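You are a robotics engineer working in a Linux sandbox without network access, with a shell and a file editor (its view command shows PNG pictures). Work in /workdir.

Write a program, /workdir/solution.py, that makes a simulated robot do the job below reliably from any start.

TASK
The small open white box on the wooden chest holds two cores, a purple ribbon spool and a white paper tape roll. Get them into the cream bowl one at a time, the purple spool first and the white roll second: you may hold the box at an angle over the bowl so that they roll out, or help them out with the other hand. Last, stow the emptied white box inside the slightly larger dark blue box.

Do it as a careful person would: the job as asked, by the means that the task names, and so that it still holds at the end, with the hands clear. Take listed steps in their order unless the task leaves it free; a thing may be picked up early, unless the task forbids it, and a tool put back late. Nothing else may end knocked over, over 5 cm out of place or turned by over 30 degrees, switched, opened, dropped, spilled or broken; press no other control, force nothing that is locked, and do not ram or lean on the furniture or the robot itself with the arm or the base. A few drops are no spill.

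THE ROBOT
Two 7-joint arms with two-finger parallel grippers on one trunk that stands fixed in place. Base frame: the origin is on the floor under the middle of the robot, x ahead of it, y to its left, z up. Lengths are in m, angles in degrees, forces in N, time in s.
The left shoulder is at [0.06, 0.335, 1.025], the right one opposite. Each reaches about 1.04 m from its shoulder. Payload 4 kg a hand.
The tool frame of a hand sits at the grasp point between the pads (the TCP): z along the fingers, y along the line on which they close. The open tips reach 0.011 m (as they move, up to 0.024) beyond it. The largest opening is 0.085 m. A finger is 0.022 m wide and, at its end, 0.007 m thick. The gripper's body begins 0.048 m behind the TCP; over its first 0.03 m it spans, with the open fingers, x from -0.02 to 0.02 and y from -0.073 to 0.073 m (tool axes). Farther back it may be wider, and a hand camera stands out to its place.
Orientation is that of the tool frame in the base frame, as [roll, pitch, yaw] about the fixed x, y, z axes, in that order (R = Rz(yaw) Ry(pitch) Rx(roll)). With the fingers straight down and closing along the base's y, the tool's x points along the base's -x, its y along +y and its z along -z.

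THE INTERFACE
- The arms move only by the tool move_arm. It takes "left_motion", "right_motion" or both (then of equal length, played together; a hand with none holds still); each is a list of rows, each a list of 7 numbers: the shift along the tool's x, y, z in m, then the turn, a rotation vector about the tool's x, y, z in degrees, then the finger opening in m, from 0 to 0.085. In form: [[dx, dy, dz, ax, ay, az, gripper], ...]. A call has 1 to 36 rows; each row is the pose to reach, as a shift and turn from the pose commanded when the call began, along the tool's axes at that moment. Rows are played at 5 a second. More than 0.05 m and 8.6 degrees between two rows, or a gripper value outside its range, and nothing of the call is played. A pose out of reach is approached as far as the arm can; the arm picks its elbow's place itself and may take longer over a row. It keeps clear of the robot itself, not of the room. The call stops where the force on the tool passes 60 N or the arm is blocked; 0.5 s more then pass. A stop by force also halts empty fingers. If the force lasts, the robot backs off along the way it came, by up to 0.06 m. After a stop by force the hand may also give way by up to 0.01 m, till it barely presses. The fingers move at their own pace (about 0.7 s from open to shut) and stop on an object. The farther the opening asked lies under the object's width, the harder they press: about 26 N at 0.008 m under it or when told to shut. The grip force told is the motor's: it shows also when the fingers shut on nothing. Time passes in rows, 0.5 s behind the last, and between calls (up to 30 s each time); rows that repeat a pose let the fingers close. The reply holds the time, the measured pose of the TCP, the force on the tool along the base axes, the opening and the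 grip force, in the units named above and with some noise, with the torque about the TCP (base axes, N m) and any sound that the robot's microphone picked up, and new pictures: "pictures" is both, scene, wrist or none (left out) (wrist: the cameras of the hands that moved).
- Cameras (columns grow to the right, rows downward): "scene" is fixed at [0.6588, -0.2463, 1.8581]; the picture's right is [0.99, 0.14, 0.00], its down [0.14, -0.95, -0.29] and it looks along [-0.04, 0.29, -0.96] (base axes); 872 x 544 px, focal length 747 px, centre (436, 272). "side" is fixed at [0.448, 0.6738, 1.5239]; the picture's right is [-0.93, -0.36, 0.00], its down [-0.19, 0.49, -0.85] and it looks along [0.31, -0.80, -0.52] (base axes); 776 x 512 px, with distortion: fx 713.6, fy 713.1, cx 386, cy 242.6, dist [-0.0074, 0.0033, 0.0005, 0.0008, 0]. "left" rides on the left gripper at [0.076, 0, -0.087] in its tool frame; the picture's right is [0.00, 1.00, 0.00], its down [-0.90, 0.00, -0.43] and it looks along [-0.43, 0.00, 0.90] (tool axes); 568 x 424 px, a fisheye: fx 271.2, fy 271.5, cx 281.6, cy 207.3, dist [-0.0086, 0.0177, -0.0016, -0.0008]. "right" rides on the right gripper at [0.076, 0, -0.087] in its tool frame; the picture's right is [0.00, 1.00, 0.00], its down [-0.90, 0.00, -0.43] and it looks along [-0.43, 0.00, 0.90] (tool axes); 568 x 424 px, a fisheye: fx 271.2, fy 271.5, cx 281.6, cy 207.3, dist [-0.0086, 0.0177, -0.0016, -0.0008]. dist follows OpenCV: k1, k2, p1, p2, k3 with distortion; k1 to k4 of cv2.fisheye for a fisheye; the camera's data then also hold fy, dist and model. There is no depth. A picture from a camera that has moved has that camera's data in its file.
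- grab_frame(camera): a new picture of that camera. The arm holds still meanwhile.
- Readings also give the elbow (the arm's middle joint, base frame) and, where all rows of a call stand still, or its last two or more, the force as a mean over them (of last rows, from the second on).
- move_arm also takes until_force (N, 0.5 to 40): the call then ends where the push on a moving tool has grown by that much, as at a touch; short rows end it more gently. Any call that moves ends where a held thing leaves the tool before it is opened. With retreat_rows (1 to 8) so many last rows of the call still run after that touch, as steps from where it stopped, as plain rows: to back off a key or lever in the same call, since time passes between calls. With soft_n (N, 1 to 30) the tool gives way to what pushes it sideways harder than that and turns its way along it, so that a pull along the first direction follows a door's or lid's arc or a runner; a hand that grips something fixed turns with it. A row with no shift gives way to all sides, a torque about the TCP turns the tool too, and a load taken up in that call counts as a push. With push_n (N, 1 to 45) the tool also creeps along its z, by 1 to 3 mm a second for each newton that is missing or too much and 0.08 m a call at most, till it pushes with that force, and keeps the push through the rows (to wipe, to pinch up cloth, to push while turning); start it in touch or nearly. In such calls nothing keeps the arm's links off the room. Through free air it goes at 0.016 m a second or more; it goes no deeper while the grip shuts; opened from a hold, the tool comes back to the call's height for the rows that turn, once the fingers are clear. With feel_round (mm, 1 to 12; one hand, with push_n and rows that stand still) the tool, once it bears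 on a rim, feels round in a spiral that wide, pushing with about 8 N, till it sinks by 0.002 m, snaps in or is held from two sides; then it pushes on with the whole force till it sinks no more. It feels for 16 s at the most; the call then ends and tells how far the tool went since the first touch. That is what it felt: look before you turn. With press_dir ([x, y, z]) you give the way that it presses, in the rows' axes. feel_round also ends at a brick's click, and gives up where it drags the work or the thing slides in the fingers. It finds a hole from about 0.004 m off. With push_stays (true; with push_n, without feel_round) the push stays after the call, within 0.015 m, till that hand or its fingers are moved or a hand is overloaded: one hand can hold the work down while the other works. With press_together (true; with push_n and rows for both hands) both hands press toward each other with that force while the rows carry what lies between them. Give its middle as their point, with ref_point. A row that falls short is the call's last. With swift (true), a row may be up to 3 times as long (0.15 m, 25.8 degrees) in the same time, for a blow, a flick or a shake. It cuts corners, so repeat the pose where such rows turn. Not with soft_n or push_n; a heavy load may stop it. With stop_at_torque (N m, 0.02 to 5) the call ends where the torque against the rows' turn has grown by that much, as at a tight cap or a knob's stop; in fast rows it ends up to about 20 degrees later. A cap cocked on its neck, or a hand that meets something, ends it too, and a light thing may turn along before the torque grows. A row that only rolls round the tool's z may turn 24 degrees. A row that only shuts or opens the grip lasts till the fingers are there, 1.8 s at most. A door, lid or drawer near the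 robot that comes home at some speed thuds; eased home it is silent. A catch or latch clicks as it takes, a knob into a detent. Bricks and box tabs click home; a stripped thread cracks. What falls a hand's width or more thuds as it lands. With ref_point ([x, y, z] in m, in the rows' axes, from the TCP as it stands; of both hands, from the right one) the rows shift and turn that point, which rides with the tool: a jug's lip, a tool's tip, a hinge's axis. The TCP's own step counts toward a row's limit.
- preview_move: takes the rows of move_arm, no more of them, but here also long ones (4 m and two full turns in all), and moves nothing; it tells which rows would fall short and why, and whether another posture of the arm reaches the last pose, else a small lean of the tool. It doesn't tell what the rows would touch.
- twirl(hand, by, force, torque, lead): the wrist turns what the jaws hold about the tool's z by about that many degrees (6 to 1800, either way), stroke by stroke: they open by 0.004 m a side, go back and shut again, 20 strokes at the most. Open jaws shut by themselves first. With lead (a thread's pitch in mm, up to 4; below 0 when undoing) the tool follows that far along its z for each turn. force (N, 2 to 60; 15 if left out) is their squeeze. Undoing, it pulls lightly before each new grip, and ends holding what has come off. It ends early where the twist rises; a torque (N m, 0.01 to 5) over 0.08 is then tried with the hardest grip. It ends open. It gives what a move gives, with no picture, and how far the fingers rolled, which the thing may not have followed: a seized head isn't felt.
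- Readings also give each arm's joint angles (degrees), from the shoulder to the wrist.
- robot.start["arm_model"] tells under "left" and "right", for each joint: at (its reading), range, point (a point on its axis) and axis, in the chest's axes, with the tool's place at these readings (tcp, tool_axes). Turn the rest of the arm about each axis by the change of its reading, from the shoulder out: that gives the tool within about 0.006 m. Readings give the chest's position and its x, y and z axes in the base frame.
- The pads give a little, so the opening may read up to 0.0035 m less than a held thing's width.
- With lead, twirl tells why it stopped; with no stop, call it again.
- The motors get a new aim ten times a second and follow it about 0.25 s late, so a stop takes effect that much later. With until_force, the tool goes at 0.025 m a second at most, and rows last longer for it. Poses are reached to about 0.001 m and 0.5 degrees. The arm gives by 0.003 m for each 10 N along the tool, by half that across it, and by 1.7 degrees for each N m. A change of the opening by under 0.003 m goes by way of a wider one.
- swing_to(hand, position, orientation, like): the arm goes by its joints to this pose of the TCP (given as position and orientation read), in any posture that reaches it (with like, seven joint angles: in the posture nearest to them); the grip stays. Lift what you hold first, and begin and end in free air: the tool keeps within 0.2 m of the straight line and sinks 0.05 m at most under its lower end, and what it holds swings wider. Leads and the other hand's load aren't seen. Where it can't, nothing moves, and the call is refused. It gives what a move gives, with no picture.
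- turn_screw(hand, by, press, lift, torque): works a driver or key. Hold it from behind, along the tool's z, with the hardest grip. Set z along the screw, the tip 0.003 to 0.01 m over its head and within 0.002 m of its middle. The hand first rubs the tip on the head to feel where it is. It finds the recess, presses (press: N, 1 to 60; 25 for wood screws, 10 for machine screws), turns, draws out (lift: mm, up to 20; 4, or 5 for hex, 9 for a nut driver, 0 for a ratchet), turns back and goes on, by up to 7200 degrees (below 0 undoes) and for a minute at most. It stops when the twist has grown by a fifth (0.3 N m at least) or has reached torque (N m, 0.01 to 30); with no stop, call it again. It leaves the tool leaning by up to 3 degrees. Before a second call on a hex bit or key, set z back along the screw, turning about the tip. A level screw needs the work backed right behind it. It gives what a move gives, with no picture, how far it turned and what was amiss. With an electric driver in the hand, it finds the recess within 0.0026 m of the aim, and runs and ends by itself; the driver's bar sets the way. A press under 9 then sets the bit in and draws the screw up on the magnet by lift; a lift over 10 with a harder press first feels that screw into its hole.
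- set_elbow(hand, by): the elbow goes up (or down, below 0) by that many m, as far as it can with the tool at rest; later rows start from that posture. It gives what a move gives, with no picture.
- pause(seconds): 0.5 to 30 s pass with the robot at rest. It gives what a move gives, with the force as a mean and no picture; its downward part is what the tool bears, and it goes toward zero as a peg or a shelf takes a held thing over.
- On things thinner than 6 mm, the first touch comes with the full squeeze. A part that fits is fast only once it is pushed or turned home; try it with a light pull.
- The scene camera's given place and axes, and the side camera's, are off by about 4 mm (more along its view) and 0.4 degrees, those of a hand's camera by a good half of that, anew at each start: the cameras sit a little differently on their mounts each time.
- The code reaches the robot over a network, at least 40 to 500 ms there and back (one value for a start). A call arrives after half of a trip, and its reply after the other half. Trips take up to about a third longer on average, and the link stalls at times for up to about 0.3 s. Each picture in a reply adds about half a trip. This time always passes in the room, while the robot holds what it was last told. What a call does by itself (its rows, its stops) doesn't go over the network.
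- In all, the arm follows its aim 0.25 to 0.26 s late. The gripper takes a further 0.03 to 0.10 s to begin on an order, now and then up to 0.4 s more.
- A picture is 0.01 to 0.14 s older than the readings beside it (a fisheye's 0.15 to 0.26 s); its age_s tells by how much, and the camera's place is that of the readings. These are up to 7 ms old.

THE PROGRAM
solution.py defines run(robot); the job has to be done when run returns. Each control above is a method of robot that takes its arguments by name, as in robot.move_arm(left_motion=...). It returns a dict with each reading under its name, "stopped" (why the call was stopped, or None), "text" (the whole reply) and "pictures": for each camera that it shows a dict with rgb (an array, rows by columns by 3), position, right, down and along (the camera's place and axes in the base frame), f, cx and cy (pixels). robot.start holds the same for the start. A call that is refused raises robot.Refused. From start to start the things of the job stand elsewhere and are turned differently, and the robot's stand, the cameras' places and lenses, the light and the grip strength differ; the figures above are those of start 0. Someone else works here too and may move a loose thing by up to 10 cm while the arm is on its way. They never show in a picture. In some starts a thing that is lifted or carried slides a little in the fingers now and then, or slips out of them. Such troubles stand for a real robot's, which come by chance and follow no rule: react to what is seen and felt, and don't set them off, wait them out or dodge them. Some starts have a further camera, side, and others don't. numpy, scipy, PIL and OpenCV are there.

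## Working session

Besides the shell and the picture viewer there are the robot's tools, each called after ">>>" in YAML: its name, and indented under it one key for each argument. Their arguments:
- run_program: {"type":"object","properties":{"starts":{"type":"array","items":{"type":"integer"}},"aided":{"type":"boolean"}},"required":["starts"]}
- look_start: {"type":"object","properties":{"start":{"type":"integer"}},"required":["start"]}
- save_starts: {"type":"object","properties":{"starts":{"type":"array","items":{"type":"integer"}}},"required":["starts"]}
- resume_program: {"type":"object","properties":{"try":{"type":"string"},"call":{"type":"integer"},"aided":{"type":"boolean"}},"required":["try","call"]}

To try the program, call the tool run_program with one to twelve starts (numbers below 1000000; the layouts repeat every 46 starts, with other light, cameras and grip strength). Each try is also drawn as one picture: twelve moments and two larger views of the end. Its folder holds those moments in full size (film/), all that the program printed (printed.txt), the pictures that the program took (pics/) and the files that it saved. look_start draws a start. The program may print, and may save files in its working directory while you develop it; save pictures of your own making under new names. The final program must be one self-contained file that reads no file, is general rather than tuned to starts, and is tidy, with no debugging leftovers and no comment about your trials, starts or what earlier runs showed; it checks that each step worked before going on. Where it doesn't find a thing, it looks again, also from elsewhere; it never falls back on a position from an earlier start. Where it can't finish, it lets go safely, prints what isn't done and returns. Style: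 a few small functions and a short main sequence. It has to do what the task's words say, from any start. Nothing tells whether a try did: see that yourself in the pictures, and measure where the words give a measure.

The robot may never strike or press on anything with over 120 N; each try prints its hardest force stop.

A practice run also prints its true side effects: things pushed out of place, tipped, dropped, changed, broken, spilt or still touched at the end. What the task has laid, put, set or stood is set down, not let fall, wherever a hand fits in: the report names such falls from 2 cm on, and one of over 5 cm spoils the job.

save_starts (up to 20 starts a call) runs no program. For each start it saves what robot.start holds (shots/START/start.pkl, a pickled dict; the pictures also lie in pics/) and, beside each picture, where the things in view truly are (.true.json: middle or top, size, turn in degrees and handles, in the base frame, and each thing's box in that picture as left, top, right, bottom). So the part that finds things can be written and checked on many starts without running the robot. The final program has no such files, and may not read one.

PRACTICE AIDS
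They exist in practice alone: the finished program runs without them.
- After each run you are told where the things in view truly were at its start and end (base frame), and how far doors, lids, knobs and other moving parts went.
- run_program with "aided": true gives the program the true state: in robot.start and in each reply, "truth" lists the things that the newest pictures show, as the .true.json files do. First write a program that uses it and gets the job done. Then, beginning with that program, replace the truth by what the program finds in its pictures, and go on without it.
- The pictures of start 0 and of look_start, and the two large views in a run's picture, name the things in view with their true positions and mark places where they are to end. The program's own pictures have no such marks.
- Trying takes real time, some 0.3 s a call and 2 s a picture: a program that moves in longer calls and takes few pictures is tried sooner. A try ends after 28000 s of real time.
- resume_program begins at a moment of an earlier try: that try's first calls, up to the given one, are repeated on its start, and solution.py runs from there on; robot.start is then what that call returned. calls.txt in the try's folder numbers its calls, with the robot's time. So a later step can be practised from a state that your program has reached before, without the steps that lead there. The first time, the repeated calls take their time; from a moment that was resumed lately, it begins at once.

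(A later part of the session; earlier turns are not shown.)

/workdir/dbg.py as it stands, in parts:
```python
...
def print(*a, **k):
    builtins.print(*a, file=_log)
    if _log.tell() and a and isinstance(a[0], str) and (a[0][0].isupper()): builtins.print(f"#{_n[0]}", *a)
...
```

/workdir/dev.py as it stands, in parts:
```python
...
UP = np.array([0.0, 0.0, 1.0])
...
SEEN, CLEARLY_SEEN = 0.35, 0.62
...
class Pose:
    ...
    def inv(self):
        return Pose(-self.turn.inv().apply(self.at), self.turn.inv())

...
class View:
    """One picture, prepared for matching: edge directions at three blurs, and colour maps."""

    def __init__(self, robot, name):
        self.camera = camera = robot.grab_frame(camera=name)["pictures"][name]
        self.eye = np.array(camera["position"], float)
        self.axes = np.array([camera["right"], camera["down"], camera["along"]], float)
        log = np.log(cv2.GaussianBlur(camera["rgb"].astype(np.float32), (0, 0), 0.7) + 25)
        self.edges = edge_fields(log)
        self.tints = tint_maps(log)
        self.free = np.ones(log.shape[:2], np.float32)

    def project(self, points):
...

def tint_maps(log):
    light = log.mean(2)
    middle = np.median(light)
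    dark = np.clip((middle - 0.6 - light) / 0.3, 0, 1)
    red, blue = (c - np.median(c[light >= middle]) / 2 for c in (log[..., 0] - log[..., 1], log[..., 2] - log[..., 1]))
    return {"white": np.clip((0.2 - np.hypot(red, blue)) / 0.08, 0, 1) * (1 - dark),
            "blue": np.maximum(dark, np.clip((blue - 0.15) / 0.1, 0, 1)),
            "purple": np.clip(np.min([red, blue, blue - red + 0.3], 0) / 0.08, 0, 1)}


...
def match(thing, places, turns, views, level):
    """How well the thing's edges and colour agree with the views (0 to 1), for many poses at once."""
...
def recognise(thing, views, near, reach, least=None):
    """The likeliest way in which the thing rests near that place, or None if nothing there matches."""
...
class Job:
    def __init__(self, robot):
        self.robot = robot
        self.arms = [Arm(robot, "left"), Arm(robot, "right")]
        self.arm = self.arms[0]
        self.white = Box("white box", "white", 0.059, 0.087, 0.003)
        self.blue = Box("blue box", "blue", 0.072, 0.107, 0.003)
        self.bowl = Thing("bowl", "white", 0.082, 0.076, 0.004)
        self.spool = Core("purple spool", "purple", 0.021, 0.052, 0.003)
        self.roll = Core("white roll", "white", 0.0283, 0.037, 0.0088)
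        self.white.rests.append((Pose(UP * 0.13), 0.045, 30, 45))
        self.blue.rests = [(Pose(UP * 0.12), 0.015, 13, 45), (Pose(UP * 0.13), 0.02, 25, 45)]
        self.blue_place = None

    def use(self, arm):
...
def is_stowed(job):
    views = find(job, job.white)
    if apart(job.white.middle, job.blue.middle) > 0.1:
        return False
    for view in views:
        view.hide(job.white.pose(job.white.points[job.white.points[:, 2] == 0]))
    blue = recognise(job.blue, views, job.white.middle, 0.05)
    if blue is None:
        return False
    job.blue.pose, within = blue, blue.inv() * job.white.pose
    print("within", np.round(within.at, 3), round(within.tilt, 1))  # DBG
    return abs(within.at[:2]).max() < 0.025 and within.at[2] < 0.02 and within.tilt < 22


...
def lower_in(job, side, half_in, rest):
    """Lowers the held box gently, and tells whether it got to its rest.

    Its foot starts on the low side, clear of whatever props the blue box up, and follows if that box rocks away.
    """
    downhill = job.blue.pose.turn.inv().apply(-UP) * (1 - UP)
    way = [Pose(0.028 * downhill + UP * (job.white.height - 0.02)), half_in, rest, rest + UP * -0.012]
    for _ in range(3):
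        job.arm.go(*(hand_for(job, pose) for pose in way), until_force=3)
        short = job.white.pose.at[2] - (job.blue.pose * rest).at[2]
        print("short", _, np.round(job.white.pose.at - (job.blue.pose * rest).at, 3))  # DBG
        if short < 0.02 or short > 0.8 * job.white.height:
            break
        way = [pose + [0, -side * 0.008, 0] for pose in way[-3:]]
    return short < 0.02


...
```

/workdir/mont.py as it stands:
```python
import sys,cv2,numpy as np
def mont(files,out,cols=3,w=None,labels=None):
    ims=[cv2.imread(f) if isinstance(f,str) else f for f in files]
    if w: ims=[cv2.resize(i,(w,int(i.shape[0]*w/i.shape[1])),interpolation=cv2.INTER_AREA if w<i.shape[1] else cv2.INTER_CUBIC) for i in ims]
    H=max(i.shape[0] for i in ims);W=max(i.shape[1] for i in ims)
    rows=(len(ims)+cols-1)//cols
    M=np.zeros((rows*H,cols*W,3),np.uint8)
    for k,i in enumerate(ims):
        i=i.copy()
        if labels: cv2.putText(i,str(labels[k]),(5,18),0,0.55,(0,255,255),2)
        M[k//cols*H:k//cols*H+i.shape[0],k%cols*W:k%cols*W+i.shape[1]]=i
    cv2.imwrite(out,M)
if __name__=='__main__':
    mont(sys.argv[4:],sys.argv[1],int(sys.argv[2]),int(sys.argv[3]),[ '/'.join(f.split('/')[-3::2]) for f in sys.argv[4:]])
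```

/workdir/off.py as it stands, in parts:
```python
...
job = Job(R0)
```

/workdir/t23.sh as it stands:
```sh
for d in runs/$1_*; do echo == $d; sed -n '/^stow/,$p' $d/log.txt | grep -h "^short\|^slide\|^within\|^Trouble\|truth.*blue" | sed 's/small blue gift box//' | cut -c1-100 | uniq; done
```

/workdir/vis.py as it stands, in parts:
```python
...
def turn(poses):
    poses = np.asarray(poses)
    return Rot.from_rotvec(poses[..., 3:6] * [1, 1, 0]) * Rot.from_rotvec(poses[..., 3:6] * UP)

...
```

```bash
cd /workdir && bash t23.sh 033 | cut -c1-110 | head -70; sed -n '/^stow/,$p' runs/033_start132/log.txt | head -50 | cut -c1-220
```

```text
== runs/033_start132
short 0 [-0.019  0.047  0.076]
short 0 [-0.019  0.048  0.077]
short 0 [-0.019  0.048  0.075]
Trouble: the white box does not go into the blue one
short 0 [-0.018  0.047  0.077]
short 0 [-0.02   0.047  0.076]
    truth#119  [0.906, 0.033, 0.925] 110.0 20
short 0 [-0.019  0.047  0.076]
Trouble: the white box does not go into the blue one
Trouble: the fingers did not close on the white box
short 0 [-0.019  0.045  0.078]
    truth#163  [0.908, 0.03, 0.925] 112.0 21
short 0 [-0.022  0.044  0.076]
    truth#170  [0.91, 0.028, 0.925] 113.0 21
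short 0 [-0.023  0.044  0.077]
Trouble: the white box does not go into the blue one
    truth#171  [0.909, 0.031, 0.928] 115.0 25
Trouble: the blue box is no longer where it was
== runs/033_start270
short 0 [-0.018  0.047  0.073]
short 0 [-0.019  0.047  0.076]
short 0 [-0.019  0.047  0.074]
Trouble: the white box does not go into the blue one
short 0 [-0.019  0.046  0.071]
short 0 [-0.023  0.048  0.074]
short 0 [-0.021  0.046  0.074]
Trouble: the white box does not go into the blue one
Trouble: the blue box was not found
    truth#242  [0.915, 0.031, 0.935] 113.0 34
short 0 [-0.001  0.003  0.007]
within [-0.001  0.007 -0.012] 2.6
within [-0.     0.007 -0.012] 1.5
== runs/033_start316
Trouble: the white box slipped out of the fingers
    truth#85  [0.915, 0.036, 0.921] 111.0 16
short 0 [ 0.002 -0.001 -0.006]
within [-0.008  0.008 -0.009] 1.3
within [-0.008  0.009 -0.009] 0.3
stow left 1 28 [ 0.     0.057 -0.027] 0.032 -0.0051 17 37
mv#54 t138.1 l [0.848 0.1   1.08 ] e[1 0 0] 0.3 F[0.7, 0.3, 1.0] o0.0851 g0.1 j4:30 
mv#56 t140.2 l [0.83  0.049 1.079] e[ 0  0 -1] 0.3 F[0.5, 0.6, -0.1] o0.0851 g0.0 j4:31 
  fit#57 find/recognise blue box v0.58 [0.909 0.04  0.921] tilt 19.2 yaw 21 err [ 4 -1 -6] tilt* 23 yawerr 0.2
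  fit#57 find/recognise blue box v0.75 [0.908 0.039 0.924] tilt 23.1 yaw 21 err [ 3 -2 -3] tilt* 23 yawerr -0.1
stow left 1 28 [ 0.     0.057 -0.027] 0.032 -0.0051 17 37
mv#58 t146.5 l [0.611 0.156 1.011] e[-1  0  0] 0.1 F[0.7, 1.2, -0.5] o0.0236 g0.1 j4:93 
  fit#59 pick/confirm white box v0.65 [0.643 0.099 0.894] tilt 0.0 yaw 1 err [ 3 -1 -1] tilt* 0 yawerr 0.5
  fit#59 pick/confirm white box v0.65 [0.643 0.099 0.894] tilt 0.0 yaw 1 err [ 3 -1 -1] tilt* 0 yawerr 0.6
mv#60 t152.4 l [0.632 0.155 0.93 ] e[ 0 -1 -1] 0.3 F[-0.5, -0.7, -0.7] o0.0236 g0.1 j4:97 4
mv#61 t154.2 l [0.632 0.156 0.93 ] e[ 0 -1  0] 0.3 F[1.0, 0.5, 1.6] o0.0027 g38.8 j4:97 
    truth#62 small white gift box [0.641, 0.099, 1.026] -179.0 0
mv#62 t156.4 l [0.632 0.156 1.062] e[0 0 1] 0.2 F[-0.7, -0.3, -0.3] o0.0027 g39.5 j4:82 
    truth#63 small white gift box [0.863, 0.004, 1.056] -159.0 23
mv#63 t159.2 l [0.832 0.064 1.067] e[ 0  0 -1] 0.5 F[0.0, 0.2, 0.0] o0.0027 g39.5 j4:37 
  fit#64 measure_load/confirm white box v0.64 [8.690e-01 1.000e-03 1.052e+00] tilt 24.1 yaw 21 err [ 6 -3 -5] tilt* 23 yawerr 0.1
  fit#64 measure_load/confirm white box v0.64 [0.868 0.002 1.053] tilt 24.0 yaw 21 err [ 5 -2 -4] tilt* 23 yawerr -0.4
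  fit#64 line_up/confirm blue box v0.66 [0.91  0.04  0.924] tilt 23.1 yaw 21 err [ 5 -1 -3] tilt* 23 yawerr -0.3
  fit#64 line_up/confirm blue box v0.66 [0.91  0.04  0.924] tilt 23.1 yaw 21 err [ 5 -1 -3] tilt* 23 yawerr -0.3
    truth#65 small white gift box [0.886, 0.087, 1.035] -160.0 22
mv#65 t163.4 l [0.855 0.147 1.046] e[ 1 -1  0] 0.3 F[-1.0, 0.1, -0.5] o0.0027 g39.3 j4:41 
  fit#66 measure_load/confirm white box v0.64 [0.892 0.084 1.029] tilt 23.5 yaw 20 err [ 5 -3 -4] tilt* 22 yawerr 0.2
  fit#66 measure_load/confirm white box v0.64 [0.891 0.084 1.029] tilt 23.0 yaw 20 err [ 4 -3 -4] tilt* 22 yawerr 0.3
mv#67 t166.2 l [0.854 0.147 1.048] e[ 0 -1  0] 0.2 F[-0.1, -0.5, 0.2] o0.0027 g38.9 j4:42 
    truth#68 small white gift box [0.887, 0.084, 1.013] -159.0 22
mv#68 t168.3 l [0.856 0.143 1.026] e[-19  49  77] 9.9 F[-0.1, -0.3, 0.2] o0.0027 g39.0 j4:45 3 stopped in row 2 (left hand): the force on the tool changed by as much as was asked; the commanded pose now lies on the row's
short 0 [-0.019  0.047  0.076]
    truth#69 small white gift box [0.888, 0.084, 1.055] -159.0 22
mv#69 t169.9 l [0.856 0.143 1.068] e[0 0 0] 0.1 F[0.1, 0.2, -1.2] o0.0027 g38.7 j4:37 
    truth#70 small white gift box [0.861, 0.012, 1.063] -159.0 22
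mv#70 t171.8 l [0.829 0.072 1.075] e[-1  2  0] 0.4 F[0.1, -0.2, -0.8] o0.0027 g38.9 j4:38 
  fit#71 measure_load/confirm white box v0.65 [0.866 0.009 1.058] tilt 22.9 yaw 21 err [ 5 -3 -5] tilt* 22 yawerr 0.2
  fit#71 measure_load/confirm white box v0.65 [0.866 0.009 1.059] tilt 22.7 yaw 21 err [ 5 -3 -4] tilt* 22 yawerr 0.1
  fit#71 line_up/confirm blue box v0.64 [0.909 0.039 0.924] tilt 23.1 yaw 20 err [ 5 -1 -3] tilt* 23 yawerr 0.3
  fit#71 line_up/confirm blue box v0.65 [0.909 0.039 0.924] tilt 23.1 yaw 20 err [ 5 -1 -3] tilt* 23 yawerr 0.3
    truth#72 small white gift box [0.885, 0.087, 1.035] -160.0 22
mv#72 t176.4 l [0.854 0.147 1.047] e[-1  0  0] 0.3 F[0.4, 0.3, -0.2] o0.0027 g39.2 j4:41 
  fit#73 measure_load/confirm white box v0.66 [0.89  0.084 1.031] tilt 23.1 yaw 20 err [ 5 -3 -4] tilt* 22 yawerr 0.1
  fit#73 measure_load/confirm white box v0.63 [0.89  0.085 1.031] tilt 22.3 yaw 20 err [ 5 -2 -4] tilt* 22 yawerr 0.1
mv#74 t179.3 l [0.854 0.146 1.046] e[-1  0 -1] 0.4 F[-0.1, 0.1, -0.4] o0.0027 g39.0 j4:42 
    truth#75 small white gift box [0.887, 0.082, 1.013] -160.0 22
mv#75 t181.3 l [0.856 0.142 1.025] e[-19  49  78] 10.1 F[-0.6, 1.0, 0.0] o0.0027 g38.9 j4:44 3 stopped in row 2 (left hand): the force on the tool changed by as much as was asked; the commanded pose now lies on the row's
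short 0 [-0.019  0.048  0.077]
    truth#76 small white gift box [0.886, 0.082, 1.055] -160.0 22
mv#76 t183.0 l [0.855 0.142 1.067] e[-1 -1  0] 0.1 F[-0.4, -0.6, -1.0] o0.0027 g39.2 j4:37 
    truth#77 small white gift box [0.863, 0.008, 1.061] -159.0 22
mv#77 t184.8 l [0.831 0.068 1.073] e[ 1 -1  0] 0.6 F[0.0, -0.4, -1.2] o0.0027 g39.0 j4:38 
  fit#78 measure_load/confirm white box v0.64 [0.868 0.006 1.056] tilt 23.0 yaw 21 err [ 5 -2 -5] tilt* 22 yawerr 0.1
  fit#78 measure_load/confirm white box v0.62 [0.868 0.006 1.057] tilt 22.6 yaw 21 err [ 5 -2 -4] tilt* 22 yawerr -0.5
  fit#78 line_up/confirm blue box v0.64 [0.91  0.039 0.924] tilt 23.1 yaw 20 err [ 5  0 -3] tilt* 23 yawerr 0.2
```

```bash
cd /workdir && ls runs/033_start132 runs/033_start132/pics | head -120 | tr '\n' ' '; bash t23.sh 032 | cut -c1-110 | head -70
```

```text
runs/033_start132: calls.txt film film.png fit_003_bluebox_0.60.jpg fit_003_bluebox_0.74.jpg fit_003_bowl_0.82.jpg fit_003_whitebox_0.66.jpg fit_007_bowl_0.49.jpg fit_011_whitebox_0.61.jpg fit_011_whitebox_0.64.jpg fit_015_purplespool_0.67.jpg fit_015_whitebox_0.60.jpg fit_015_whitebox_0.69.jpg fit_015_whiteroll_0.67.jpg fit_017_purplespool_0.60.jpg fit_017_purplespool_0.61.jpg fit_022_bowl_0.50.jpg fit_030_bowl_0.45.jpg fit_030_purplespool_0.71.jpg fit_034_whitebox_0.61.jpg fit_034_whitebox_0.63.jpg fit_034_whiteroll_0.68.jpg fit_036_whiteroll_0.57.jpg fit_036_whiteroll_0.58.jpg fit_041_bowl_0.45.jpg fit_049_bowl_0.47.jpg fit_049_purplespool_0.71.jpg fit_049_whiteroll_0.68.jpg fit_053_whitebox_0.63.jpg fit_057_bluebox_0.58.jpg fit_057_bluebox_0.75.jpg fit_059_whitebox_0.65.jpg fit_064_bluebox_0.66.jpg fit_064_whitebox_0.64.jpg fit_066_whitebox_0.64.jpg fit_071_bluebox_0.64.jpg fit_071_bluebox_0.65.jpg fit_071_whitebox_0.65.jpg fit_073_whitebox_0.63.jpg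 fit_073_whitebox_0.66.jpg fit_078_bluebox_0.64.jpg fit_078_whitebox_0.62.jpg fit_078_whitebox_0.64.jpg fit_080_whitebox_0.63.jpg fit_090_whitebox_0.61.jpg fit_090_whitebox_0.69.jpg fit_094_bluebox_0.61.jpg fit_094_bluebox_0.78.jpg fit_096_whitebox_0.76.jpg fit_101_bluebox_0.67.jpg fit_101_whitebox_0.60.jpg fit_101_whitebox_0.61.jpg fit_103_whitebox_0.62.jpg fit_103_whitebox_0.63.jpg fit_108_bluebox_0.66.jpg fit_108_whitebox_0.58.jpg fit_108_whitebox_0.60.jpg fit_110_whitebox_0.61.jpg fit_110_whitebox_0.62.jpg fit_115_bluebox_0.68.jpg fit_115_whitebox_0.60.jpg fit_115_whitebox_0.62.jpg fit_117_whitebox_0.59.jpg fit_117_whitebox_0.61.jpg fit_127_whitebox_0.61.jpg fit_127_whitebox_0.70.jpg fit_131_bluebox_0.56.jpg fit_131_bluebox_0.75.jpg fit_133_whitebox_0.75.jpg fit_141_whitebox_0.67.jpg fit_145_bluebox_0.59.jpg fit_145_bluebox_0.68.jpg fit_147_whitebox_0.67.jpg fit_152_bluebox_0.62.jpg fit_152_whitebox_0.64.jpg fit_154_whitebox_0.65.jpg fit_154_whitebox_0.66.jpg fit_159_bluebox_0.58.jpg fit_159_whitebox_0.59.jpg fit_159_whitebox_0.62.jpg fit_161_whitebox_0.66.jpg fit_161_whitebox_0.67.jpg fit_166_bluebox_0.56.jpg fit_166_whitebox_0.64.jpg fit_168_whitebox_0.66.jpg fit_178_whitebox_0.69.jpg fit_182_bluebox_0.34.jpg fit_182_bluebox_0.38.jpg fit_184_bluebox_0.41.jpg fit_184_bluebox_0.42.jpg fit_188_bluebox_0.32.jpg fit_189_bluebox_0.38.jpg fit_189_bluebox_0.40.jpg fit_193_bluebox_0.32.jpg fit_193_bluebox_0.33.jpg fit_195_bluebox_0.45.jpg fit_195_bluebox_0.47.jpg fit_199_bluebox_0.28.jpg fit_201_bluebox_0.48.jpg fit_205_bluebox_0.35.jpg fit_205_bluebox_0.43.jpg fit_209_bluebox_0.41.jpg fit_209_bluebox_0.48.jpg fit_211_whitebox_0.65.jpg fit_216_bluebox_0.10.jpg fit_216_bluebox_0.38.jpg fit_216_whitebox_0.64.jpg fit_216_whitebox_0.67.jpg fit_224_whitebox_0.69.jpg fit_228_bluebox_0.40.jpg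 fit_228_bluebox_0.46.jpg fit_230_whitebox_0.68.jpg fit_235_bluebox_0.11.jpg fit_235_bluebox_0.32.jpg fit_235_whitebox_0.64.jpg fit_235_whitebox_0.65.jpg fit_243_whitebox_0.68.jpg fit_247_bluebox_0.42.jpg fit_247_bluebox_0.46.jpg == runs/032_start132
    truth#68  [0.91, 0.033, 0.919] 110.0 14
short 0 [-0.011  0.028  0.06 ]
    truth#69  [0.917, 0.033, 0.917] 110.0 12
short 0.008 [-0.002  0.004  0.036]
    truth#70  [0.918, 0.029, 0.911] 109.0 7
short 0.016 [ 0.001 -0.005  0.026]
Trouble: the blue box is no longer where it was
    truth#96  [0.92, 0.027, 0.913] 108.0 6
short 0 [-0.005  0.015  0.069]
    truth#97  [0.925, 0.024, 0.91] 106.0 5
short 0.008 [ 0.002 -0.006 -0.007]
within [-0.005  0.008 -0.011] 1.1
within [-0.004  0.007 -0.008] 8.2
== runs/032_start178
    truth#68  [0.91, 0.032, 0.92] 110.0 14
short 0 [-0.012  0.027  0.058]
    truth#69  [0.915, 0.035, 0.923] 111.0 18
short 0.008 [ 0.003 -0.01  -0.007]
    truth#72  [0.916, 0.04, 0.923] 113.0 18
within [-0.007  0.007 -0.011] 1.3
within [-0.004  0.004 -0.001] 3.0
== runs/032_start224
    truth#68  [0.91, 0.031, 0.92] 110.0 13
short 0 [-0.01   0.027  0.056]
    truth#69  [0.915, 0.033, 0.918] 111.0 13
short 0.008 [-0.002  0.     0.017]
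within [-0.008  0.008 -0.011] 1.4
within [-0.009  0.009 -0.011] 4.1
== runs/032_start270
    truth#68  [0.912, 0.031, 0.92] 111.0 13
short 0 [-0.007  0.026  0.057]
    truth#69  [0.916, 0.027, 0.915] 111.0 8
short 0.008 [-0.005  0.     0.03 ]
    truth#70  [0.919, 0.029, 0.913] 111.0 8
short 0.016 [ 0.002 -0.006  0.025]
Trouble: the blue box is no longer where it was
    truth#96  [0.926, 0.03, 0.911] 108.0 6
short 0 [ 0.001 -0.002 -0.008]
    truth#99  [0.92, 0.036, 0.912] 105.0 7
within [-0.005  0.005 -0.011] 1.1
within [-0.008  0.004 -0.005] 2.7
```

```bash
cd /workdir && python3 mont.py m.png 2 850 runs/033_start132/fit_057_bluebox_0.75.jpg runs/033_start132/fit_064_bluebox_0.66.jpg runs/033_start132/fit_182_bluebox_0.38.jpg runs/033_start132/fit_216_bluebox_0.38.jpg
```

```text
(no output)
```

View /workdir/m.png

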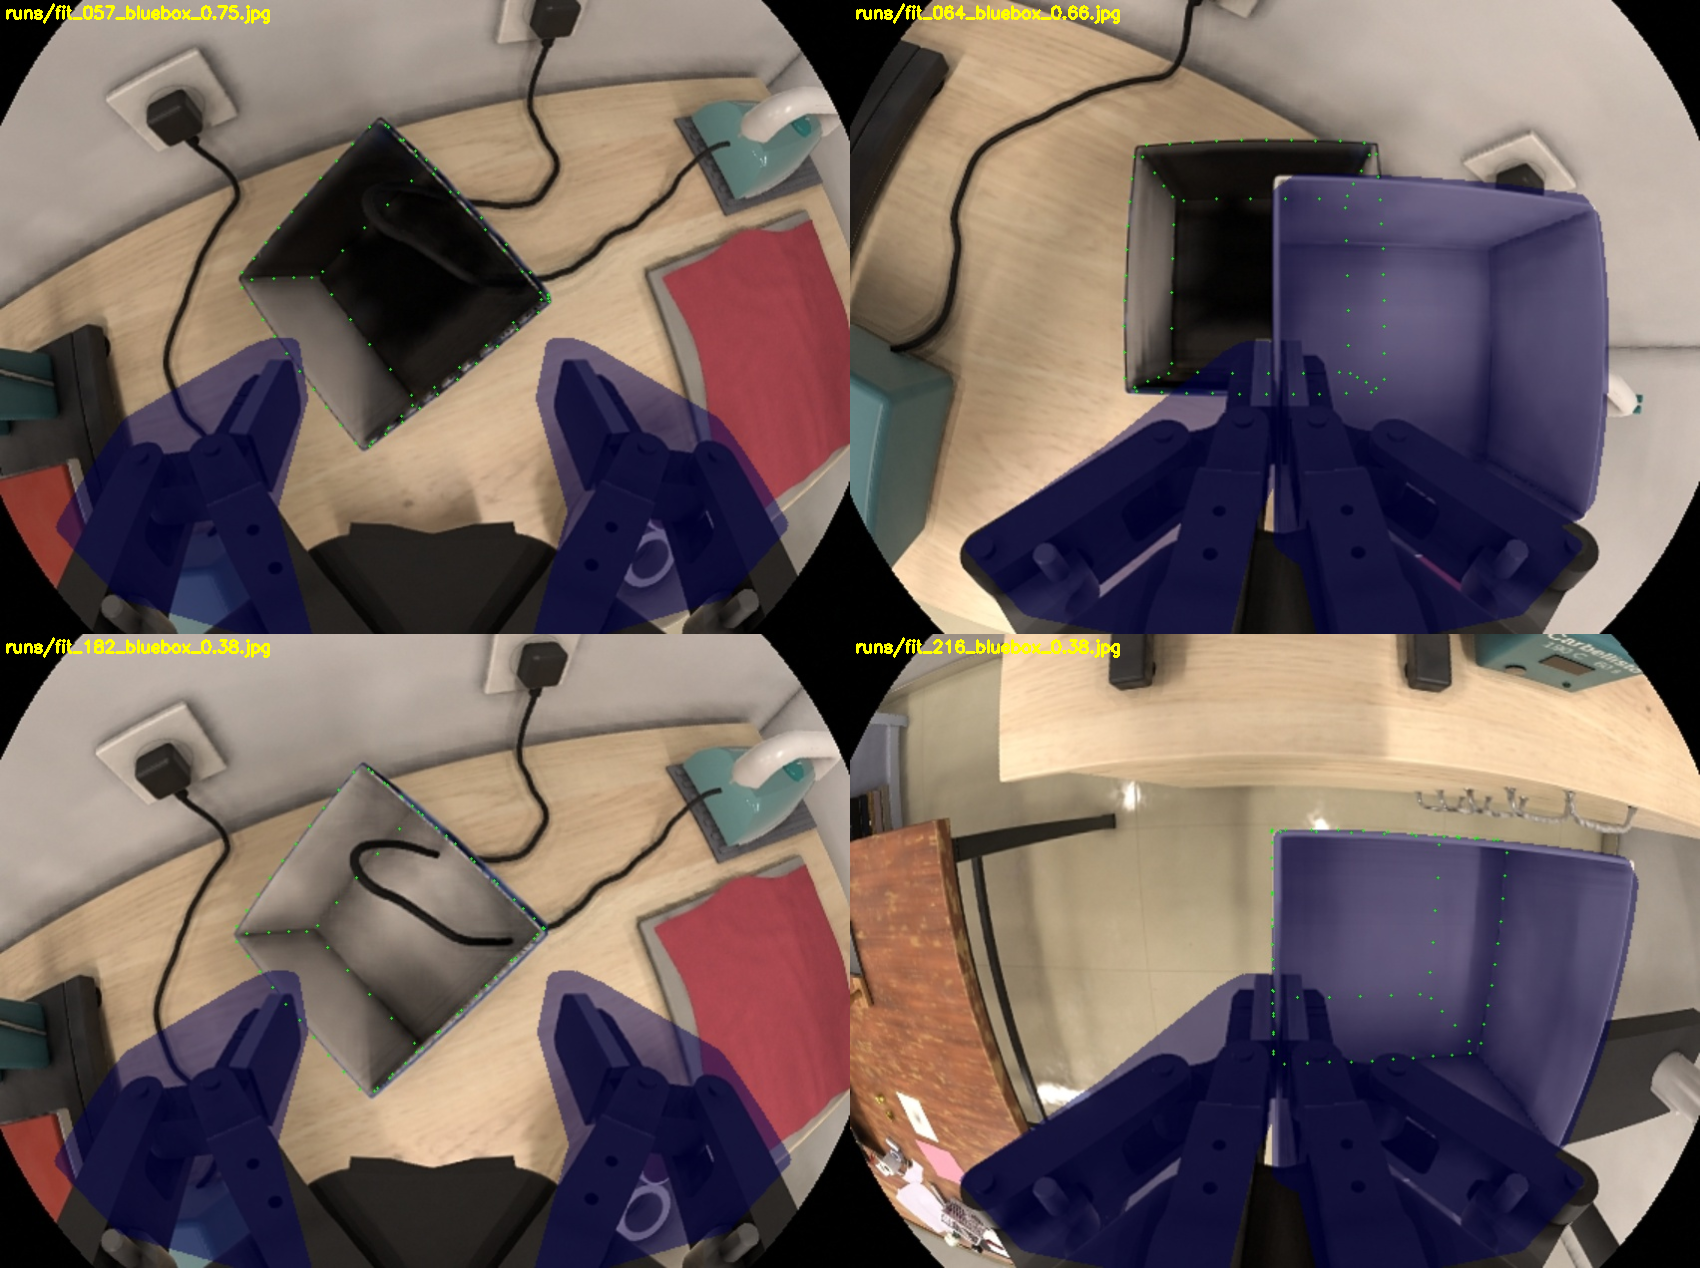

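```bash
cd /workdir && cat > t24.py <<'E'
import re,glob,collections,numpy as np,sys
S=collections.defaultdict(list)
for d in sorted(sum([glob.glob(f'runs/{a}_*') for a in sys.argv[1:]],[])):
    try: L=open(d+'/log.txt').read().split('\n')
    except: continue
    best={}
    for l in L:
        m=re.match(r'\s+fit#(\d+) (\S+) (blue box|white box|bowl) v(\S+) .*err \[(.*?)\]',l)
        if m:
            e=np.linalg.norm([float(x) for x in m[5].split()][:2]); k=(m[1],m[2],m[3])
            if k not in best or float(m[4])>best[k][0]: best[k]=(float(m[4]),e)
    for k,(v,e) in best.items(): S[(k[2],k[1],e<20)].append((v,d.split('/')[-1],k[0]))
for k in sorted(S):
    v=sorted(S[k]); print(k,len(v),'min',v[:3],'med',v[len(v)//2][0],'max',v[-1])
E
python3 t24.py 026 027 029 032 033
```

```text
('blue box', 'find/recognise', np.False_) 15 min [(0.16, '033_start270', '179'), (0.17, '033_start270', '148'), (0.17, '033_start270', '206')] med 0.34 max (0.48, '033_start132', '209')
('blue box', 'find/recognise', np.True_) 69 min [(0.3, '033_start270', '131'), (0.31, '033_start270', '173'), (0.32, '033_start132', '188')] med 0.68 max (0.78, '033_start132', '94')
('blue box', 'is_stowed/recognise', np.True_) 86 min [(0.45, '027_start121', '76'), (0.48, '026_start112', '91'), (0.57, '026_start110', '75')] med 0.65 max (0.71, '033_start316', '96')
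('blue box', 'line_up/confirm', np.False_) 4 min [(0.24, '033_start132', '273'), (0.28, '033_start132', '254'), (0.32, '033_start132', '235')] med 0.32 max (0.38, '033_start132', '216')
('blue box', 'line_up/confirm', np.True_) 25 min [(0.34, '032_start270', '73'), (0.36, '032_start132', '73'), (0.54, '032_start270', '92')] med 0.64 max (0.7, '032_start132', '64')
('blue box', 'search/recognise', np.False_) 12 min [(0.38, '033_start270', '200'), (0.4, '029_start132', '202'), (0.42, '033_start132', '184')] med 0.48 max (0.66, '033_start270', '208')
('blue box', 'search/recognise', np.True_) 8 min [(0.4, '033_start132', '189'), (0.47, '033_start270', '138'), (0.52, '033_start270', '164')] med 0.69 max (0.71, '033_start270', '181')
('blue box', 'stow/confirm', np.True_) 49 min [(0.38, '026_start114', '64'), (0.44, '026_start113', '65'), (0.44, '029_start90', '65')] med 0.55 max (0.67, '029_start132', '71')
('blue box', 'survey/recognise', np.False_) 1 min [(0.65, '029_start178', '3')] med 0.65 max (0.65, '029_start178', '3')
('blue box', 'survey/recognise', np.True_) 42 min [(0.64, '032_start270', '3'), (0.64, '033_start270', '3'), (0.66, '032_start178', '3')] med 0.72 max (0.77, '033_start316', '3')
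('bowl', 'find/recognise', np.True_) 43 min [(0.41, '033_start316', '7'), (0.48, '027_start121', '7'), (0.48, '032_start132', '7')] med 0.68 max (0.74, '029_start86', '7')
('bowl', 'move_core/recognise', np.True_) 87 min [(0.3, '026_start112', '41'), (0.38, '033_start316', '43'), (0.43, '027_start121', '41')] med 0.64 max (0.74, '029_start89', '41')
('bowl', 'notice/recognise', np.True_) 86 min [(0.44, '029_start132', '30'), (0.45, '033_start132', '30'), (0.46, '029_start132', '49')] med 0.69 max (0.76, '029_start86', '49')
('bowl', 'survey/recognise', np.True_) 43 min [(0.74, '027_start120', '3'), (0.76, '026_start111', '3'), (0.76, '027_start118', '3')] med 0.8 max (0.83, '027_start126', '3')
('white box', 'find/recognise', np.False_) 1 min [(0.36, '029_start132', '186')] med 0.36 max (0.36, '029_start132', '186')
('white box', 'find/recognise', np.True_) 193 min [(0.43, '027_start121', '76'), (0.54, '026_start111', '11'), (0.54, '029_start90', '53')] med 0.66 max (0.72, '026_start119', '80')
('white box', 'measure_load/confirm', np.True_) 150 min [(0.46, '026_start114', '66'), (0.52, '026_start114', '64'), (0.53, '026_start119', '65')] med 0.63 max (0.71, '026_start104', '67')
('white box', 'notice/recognise', np.True_) 87 min [(0.61, '027_start121', '15'), (0.62, '026_start108', '34'), (0.62, '026_start109', '15')] med 0.66 max (0.71, '033_start316', '35')
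('white box', 'pick/confirm', np.True_) 61 min [(0.5, '029_start87', '60'), (0.55, '026_start119', '60'), (0.56, '026_start105', '60')] med 0.67 max (0.76, '033_start132', '96')
('white box', 'search/recognise', np.True_) 1 min [(0.74, '029_start132', '188')] med 0.74 max (0.74, '029_start132', '188')
('white box', 'survey/recognise', np.True_) 43 min [(0.62, '027_start127', '3'), (0.63, '026_start104', '3'), (0.65, '026_start111', '3')] med 0.7 max (0.74, '029_start89', '3')
```

```bash
cd /workdir && grep "fit#3 " runs/029_start178/log.txt; ls runs/029_start178/fit_003*; ls runs/033_start316/fit_007* runs/026_start112/fit_041* runs/033_start270/fit_208* runs/033_start270/fit_131*; python3 mont.py m.png 3 620 runs/029_start178/fit_003_bluebox_0.65.jpg runs/033_start316/fit_007_bowl*.jpg runs/026_start112/fit_041_bowl_0.30.jpg runs/033_start270/fit_208_bluebox_0.66.jpg runs/033_start270/fit_131_bluebox_0.30.jpg runs/026_start114/fit_064_bluebox_0.38.jpg
```

```text
  fit#3 survey/recognise white box v0.70 [0.636 0.116 0.894] tilt 0.0 yaw -0 err [-4 16 -1] tilt* 0 yawerr -0.3
  fit#3 survey/recognise bowl v0.81 [ 0.637 -0.074  0.888] tilt 0.0 yaw 0 err [-3 16  0] tilt* 0
  fit#3 survey/recognise blue box v0.65 [0.897 0.06  0.913] tilt 17.6 yaw 21 err [ -8  19 -14] tilt* 23 yawerr -0.0
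runs/029_start178/fit_003_bluebox_0.65.jpg
runs/029_start178/fit_003_bowl_0.81.jpg
runs/029_start178/fit_003_whitebox_0.70.jpg
runs/026_start112/fit_041_bowl_0.30.jpg
runs/033_start270/fit_131_bluebox_0.26.jpg
runs/033_start270/fit_131_bluebox_0.30.jpg
runs/033_start270/fit_208_bluebox_0.55.jpg
runs/033_start270/fit_208_bluebox_0.66.jpg
runs/033_start316/fit_007_bowl_0.41.jpg
```

View /workdir/m.png

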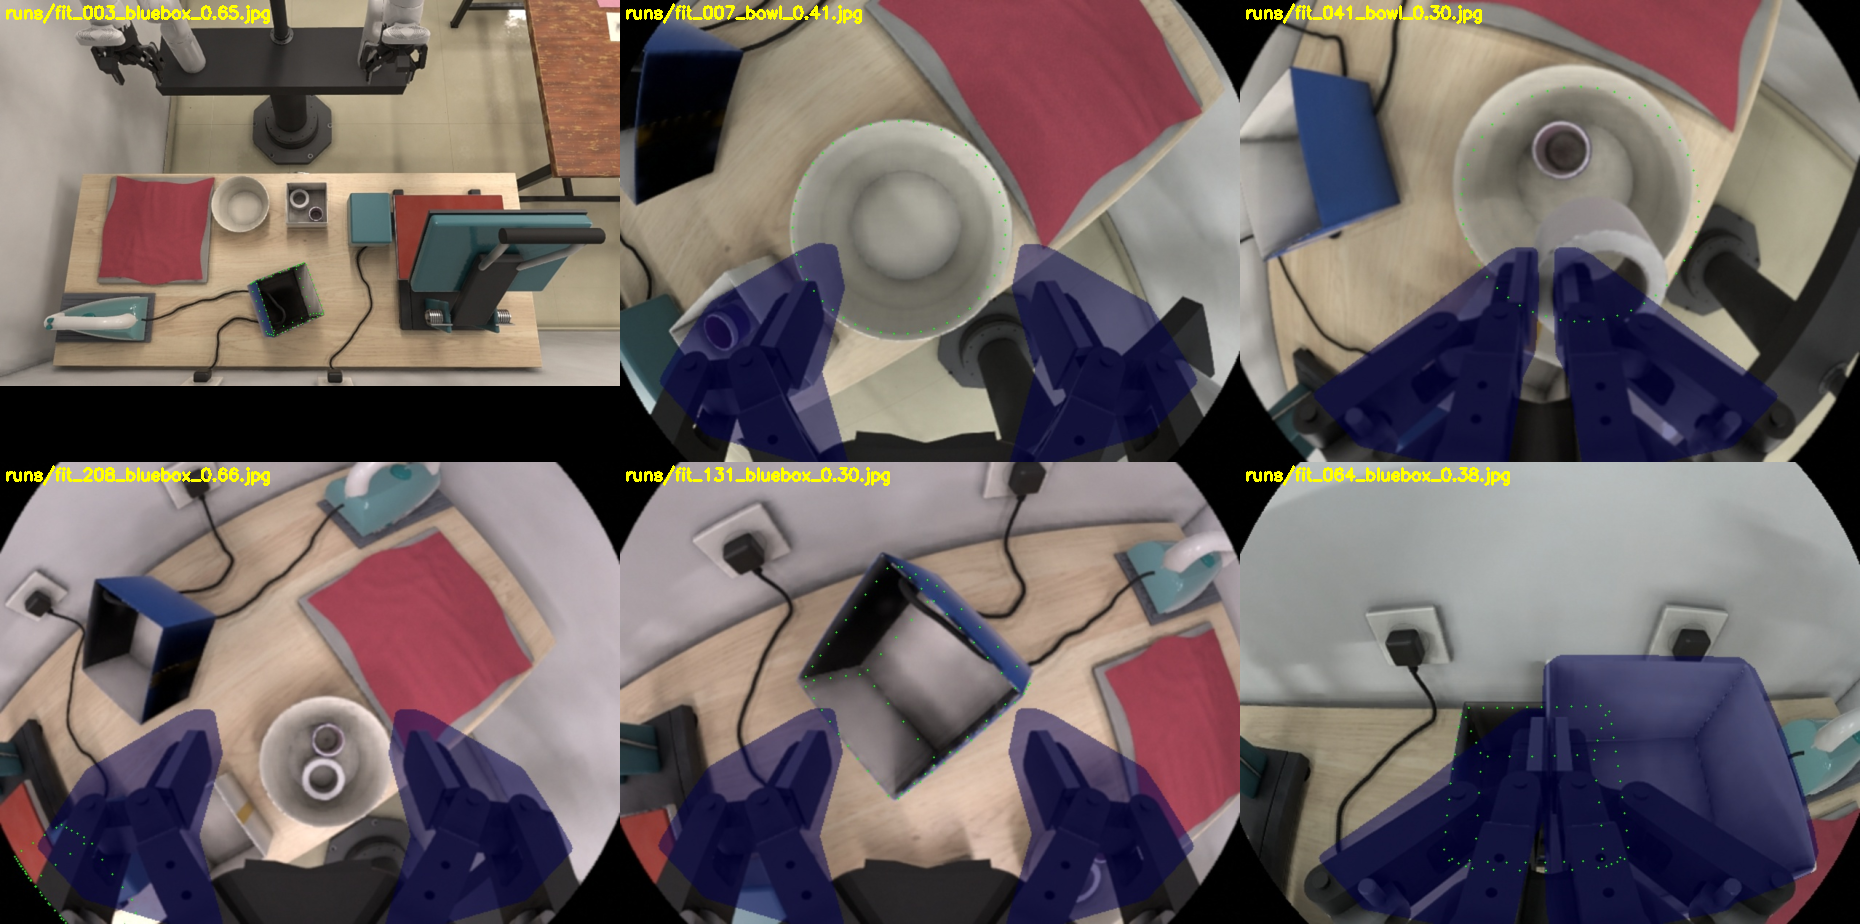

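```bash
cd /workdir && cat t21.py; cat off.py | head -60; grep -h "find/recognise blue" runs/02[67]_*/log.txt runs/029_start{8,9}*/log.txt | awk '{print $5}' | sort | head -20 | tr '\n' ' '; ls shots | wc -l
```

```text
exec(open('/workdir/off.py').read())
P='/workdir/runs/028_start40/pics/'
def hv(n,opening):
    v=view(P+n+'_left')
    M=np.array([[0,1,0],[-0.9,0,-0.43],[-0.43,0,0.9]])
    R=Rot.from_matrix(v.axes.T@M); pose=Pose(v.eye-R.apply(CAMERA_AT),R)
    outline=hand_outline(opening)
    for side,(back,front) in itertools.product((1,-1),((-0.03,TIP),(-0.06,-0.015))):
        v.hide(pose(outline[(outline[:,1]*side>=0)&(outline[:,2]>back)&(outline[:,2]<=front)]))
    return v,pose
def show(tag,p,val,th=job.blue): print(tag,p(UP*-th.height/2).round(3),'mouth',p.at.round(3),'axis',p.axis.round(2),'tilt %.1f yaw %.1f v %.2f'%(p.tilt,bearing(p.turn.apply([1,0,0])),val))
vs=[hv(n,0.085)[0] for n in ('073','075')]
rest,rise,tilt,yaw=job.blue.rests[0]
for k in range(3):
    p,val=fit(job.blue,vs,rest+[0.905,0.041,CHEST_TOP],(0.13,0.13,rise,tilt,tilt,yaw)); show('find',p,val)
q,val=fit(job.blue,vs,p,(0.02,0.02,0.02,10,10,5)); show('wide',q,val)
for n in ('084','092'):
    v,pose=hv(n,0.003)
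    w,val=fit(job.white,[v],Pose(pose.at+[0.03,-0.05,0.005],spin('z',22)),(0.05,0.05,0.03,15,15,20)); show(n+' white',w,val,job.white)
    v.hide(w(job.white.points))
    for b in ((0.01,0.01,0,0,0,5),(0.11,0.11,0,0,0,45),(0.02,0.02,0.02,10,10,5)):
        q,val=fit(job.blue,[v],p,b); show(n+str(b),q,val)
import json, cv2, numpy as np, glob, os, time
os.chdir('/workdir/v')
exec(open('/workdir/dev.py').read())
def dbg_fit(*a): pass
class Fake:
    def __init__(self, f):
        self.c = json.load(open(f + '.json')); self.c['rgb'] = cv2.imread(f + '.png')[..., ::-1].copy()
    def grab_frame(self, camera): return {"pictures": {camera: self.c}}
def view(f): return View(Fake(f), "x")
class R0:
    start = {h + k: v for h in ("left", "right") for k, v in (("_position", [0.4, 0, 1.1]), ("_orientation", [180, 0, 0]), ("_opening", 0.08))}
job = Job(R0)
v0.55 v0.56 v0.57 v0.58 v0.59 v0.59 v0.59 v0.59 v0.60 v0.60 v0.60 v0.60 v0.60 v0.61 v0.61 v0.62 v0.62 v0.62 v0.62 v0.63 36
```

```bash
cd /workdir && cp dev.py dev_old5.py && python3 - <<'E'
s=open('dev.py').read()
def rep(a,b):
    global s
    assert s.count(a)==1,a
    s=s.replace(a,b)
rep('''        self.free = np.ones(log.shape[:2], np.float32)
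''','''        self.free = np.zeros(log.shape[:2], np.float32)
        cv2.circle(self.free, (int(camera["cx"]), int(camera["cy"])), int(camera["f"]), 1, -1)
''')
rep('''    """One picture, prepared for matching: edge directions at three blurs, and colour maps."""
''','''    """One picture, prepared for matching: edge directions at three blurs, colour maps, and its usable part."""
''')
rep('''def tint_maps(log):
    light''','''def tint_maps(log):
    """How well each pixel fits each colour. The blue box also shows its white lining, mostly in deep shade."""
    light''')
rep('''    return {"white": np.clip((0.2 - np.hypot(red, blue)) / 0.08, 0, 1) * (1 - dark),
            "blue": np.maximum(dark, np.clip((blue - 0.15) / 0.1, 0, 1)),
''','''    white = np.clip((0.2 - np.hypot(red, blue)) / 0.08, 0, 1) * (1 - dark)
    return {"white": white,
            "blue": np.maximum(dark + 0.35 * white, np.clip((blue - 0.15) / 0.1, 0, 1)),
''')
rep('''        self.blue_place = None
''','''        self.blue.least_match, self.blue_place = 0.45, None
''')
rep('''recognise(job.blue, views, job.white.middle, 0.05)''','''recognise(job.blue, views, job.white.middle, 0.05, SEEN)''')
rep('''    Its foot starts on the low side, clear of whatever props the blue box up, and follows if that box rocks away.
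    """
    downhill = job.blue.pose.turn.inv().apply(-UP) * (1 - UP)
    way = [Pose(0.028 * downhill + UP * (job.white.height - 0.02)), half_in, rest, rest + UP * -0.012]
''','''    A touch with its foot inside is taken for the finger on the rim of a blue box that has rocked, and it follows that.
    """
    way = [half_in, rest, rest + UP * -0.012]
''')
rep('''for pose in way[-3:]]''','''for pose in way]''')
open('dev.py','w').write(s)
E
ls runs/033_start132/pics | tail -40 | tr '\n' ' '; grep -n "grab" runs/033_start132/calls.txt | awk '{print NR": "$0}' | cut -c1-60 | tail -42; cat t18.py | head -50; ls shots/0
```

```text
265_left.json 265_left.png 267_left.json 267_left.png 270_left.json 270_left.png 275_left.json 275_left.png 282_left.json 282_left.png 284_left.json 284_left.png 286_left.json 286_left.png 288_left.json 288_left.png 290_left.json 290_left.png 296_left.json 296_left.png 302_left.json 302_left.png 304_left.json 304_left.png 307_left.json 307_left.png 309_left.json 309_left.png 311_left.json 311_left.png 316_left.json 316_left.png 323_left.json 323_left.png 325_left.json 325_left.png 328_scene.json 328_scene.png 330_scene.json 330_scene.png 56: 176:176 404.5 s grab_frame
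57: 178:178 406.8 s grab_frame
58: 180:180 412.5 s grab_frame
59: 182:182 414.7 s grab_frame
60: 184:184 421.9 s grab_frame
61: 186:186 429.1 s grab_frame
62: 188:188 431.2 s grab_frame
63: 189:189 433.8 s grab_frame
64: 191:191 438.0 s grab_frame
65: 193:193 440.1 s grab_frame
66: 195:195 445.4 s grab_frame
67: 197:197 450.1 s grab_frame
68: 199:199 452.3 s grab_frame
69: 201:201 457.9 s grab_frame
70: 203:203 463.8 s grab_frame
71: 205:205 466.1 s grab_frame
72: 207:207 470.7 s grab_frame
73: 209:209 472.7 s grab_frame
74: 211:211 477.7 s grab_frame
75: 216:216 490.9 s grab_frame
76: 222:222 511.5 s grab_frame
77: 224:224 513.6 s grab_frame
78: 226:226 518.5 s grab_frame
79: 228:228 520.7 s grab_frame
80: 230:230 525.9 s grab_frame
81: 235:235 539.2 s grab_frame
82: 241:241 559.9 s grab_frame
83: 243:243 562.2 s grab_frame
84: 245:245 567.2 s grab_frame
85: 247:247 569.3 s grab_frame
86: 249:249 574.1 s grab_frame
87: 254:254 587.4 s grab_frame
88: 260:260 608.0 s grab_frame
89: 262:262 610.1 s grab_frame
90: 264:264 614.4 s grab_frame
91: 266:266 616.4 s grab_frame
92: 268:268 621.1 s grab_frame
93: 273:273 634.2 s grab_frame
94: 279:279 654.0 s grab_frame
95: 281:281 656.0 s grab_frame
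96: 284:284 665.9 s grab_frame
97: 286:286 671.1 s grab_frame
import sys,re
exec(open('/workdir/off.py').read())
src=open('/workdir/dev.py').read()
fsrc=src[src.index('def fit('):src.index('def recognise')]
OLD='RNG.normal(size=(len(best), 40, 6)) * RNG.uniform(size=(len(best), 40, 1))'
variants={'old':fsrc}
assert OLD in fsrc
variants['tail']=fsrc.replace(OLD,'RNG.normal(size=(len(best), 40, 6)) * RNG.lognormal(-0.8, 1.0, (len(best), 40, 1))')
fits={}
for k,s in variants.items():
    exec(s); fits[k]=fit
T={t.name:t for t in (job.white,job.blue,job.bowl,job.spool,job.roll)}
def load(d,n,opening):
    calls=[int(l.split()[0]) for l in open(d+'/calls.txt') if 'grab_frame' in l]
    pics=[p[:-4] for p in sorted(glob.glob(d+'/pics/*.png')) if '/000_' not in p]
    f=pics[calls.index(n)]; v=view(f)
    if 'scene' not in f and 'side' not in f:
        M=np.array([[0,1,0],[-0.9,0,-0.43],[-0.43,0,0.9]])
        R=Rot.from_matrix(v.axes.T@M); pose=Pose(v.eye-R.apply(CAMERA_AT),R)
        outline=hand_outline(opening)
        for side,(back,front) in itertools.product((1,-1),((-0.03,TIP),(-0.06,-0.015))):
            v.hide(pose(outline[(outline[:,1]*side>=0)&(outline[:,2]>back)&(outline[:,2]<=front)]))
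    return v
import collections
res=collections.defaultdict(list)
what=sys.argv[1].split(',')
for d in sorted(sum([glob.glob(f'/workdir/runs/{a}') for a in sys.argv[2:]],[])):
    op=0.085; seen=set()
    for l in open(d+'/log.txt'):
        m=re.search(r' o(0\.\d+) g',l)
        if m: op=float(m[1])
        m=re.match(r'\s+fit#(\d+) (\S+)/recognise (.*) v(\S+) \[\s*(\S+)\s+(\S+)\s+(\S+)\s*\] tilt (\S+) yaw \S+ err \[\s*(\S+)\s+(\S+)\s+(\S+)\]',l)
        if not m or m[2] not in what or (m[1],m[3]) in seen: continue
        seen.add((m[1],m[3]))
        n=int(m[1]); th=T[m[3]]; true=np.array([float(m[i]) for i in (5,6,7)])-np.array([int(m[i]) for i in (9,10,11)])/1000
        try: views=[load(d,k,op) for k in ((n-2,n) if m[2] in('find','notice') else (n,))]
        except Exception as e: continue
        near,reach=(WORKPLACE,0.38) if m[2]=='survey' else (true+RNG.uniform(-0.02,0.02,3),0.12)
        row=[]
        for k in fits:
            vals=[]
            def fit(*a):
                r=fits[k](*a); vals.append(r[1]); return r
            p=recognise(th,views,near,reach)
            e=np.inf if p is None else np.linalg.norm((p(UP*-th.height/2)-true)[:2])*1000
            res[(m[2],m[3],k)].append((max(vals),e)); row.append((round(max(vals),2),round(e,1)))
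        if abs(row[0][0]-row[1][0])>0.04 or max(r[1] for r in row)>10: print(d[-12:],n,m[2],m[3],row,flush=True)
for k in sorted(res):
    a=np.array(res[k]); print(k,len(a),'val mean %.3f min %.2f'%(a[:,0].mean(),a[:,0].min()),'err med %.1f max %.1f'%(np.median(a[:,1]),a[:,1].max()))
pics
start.pkl
```

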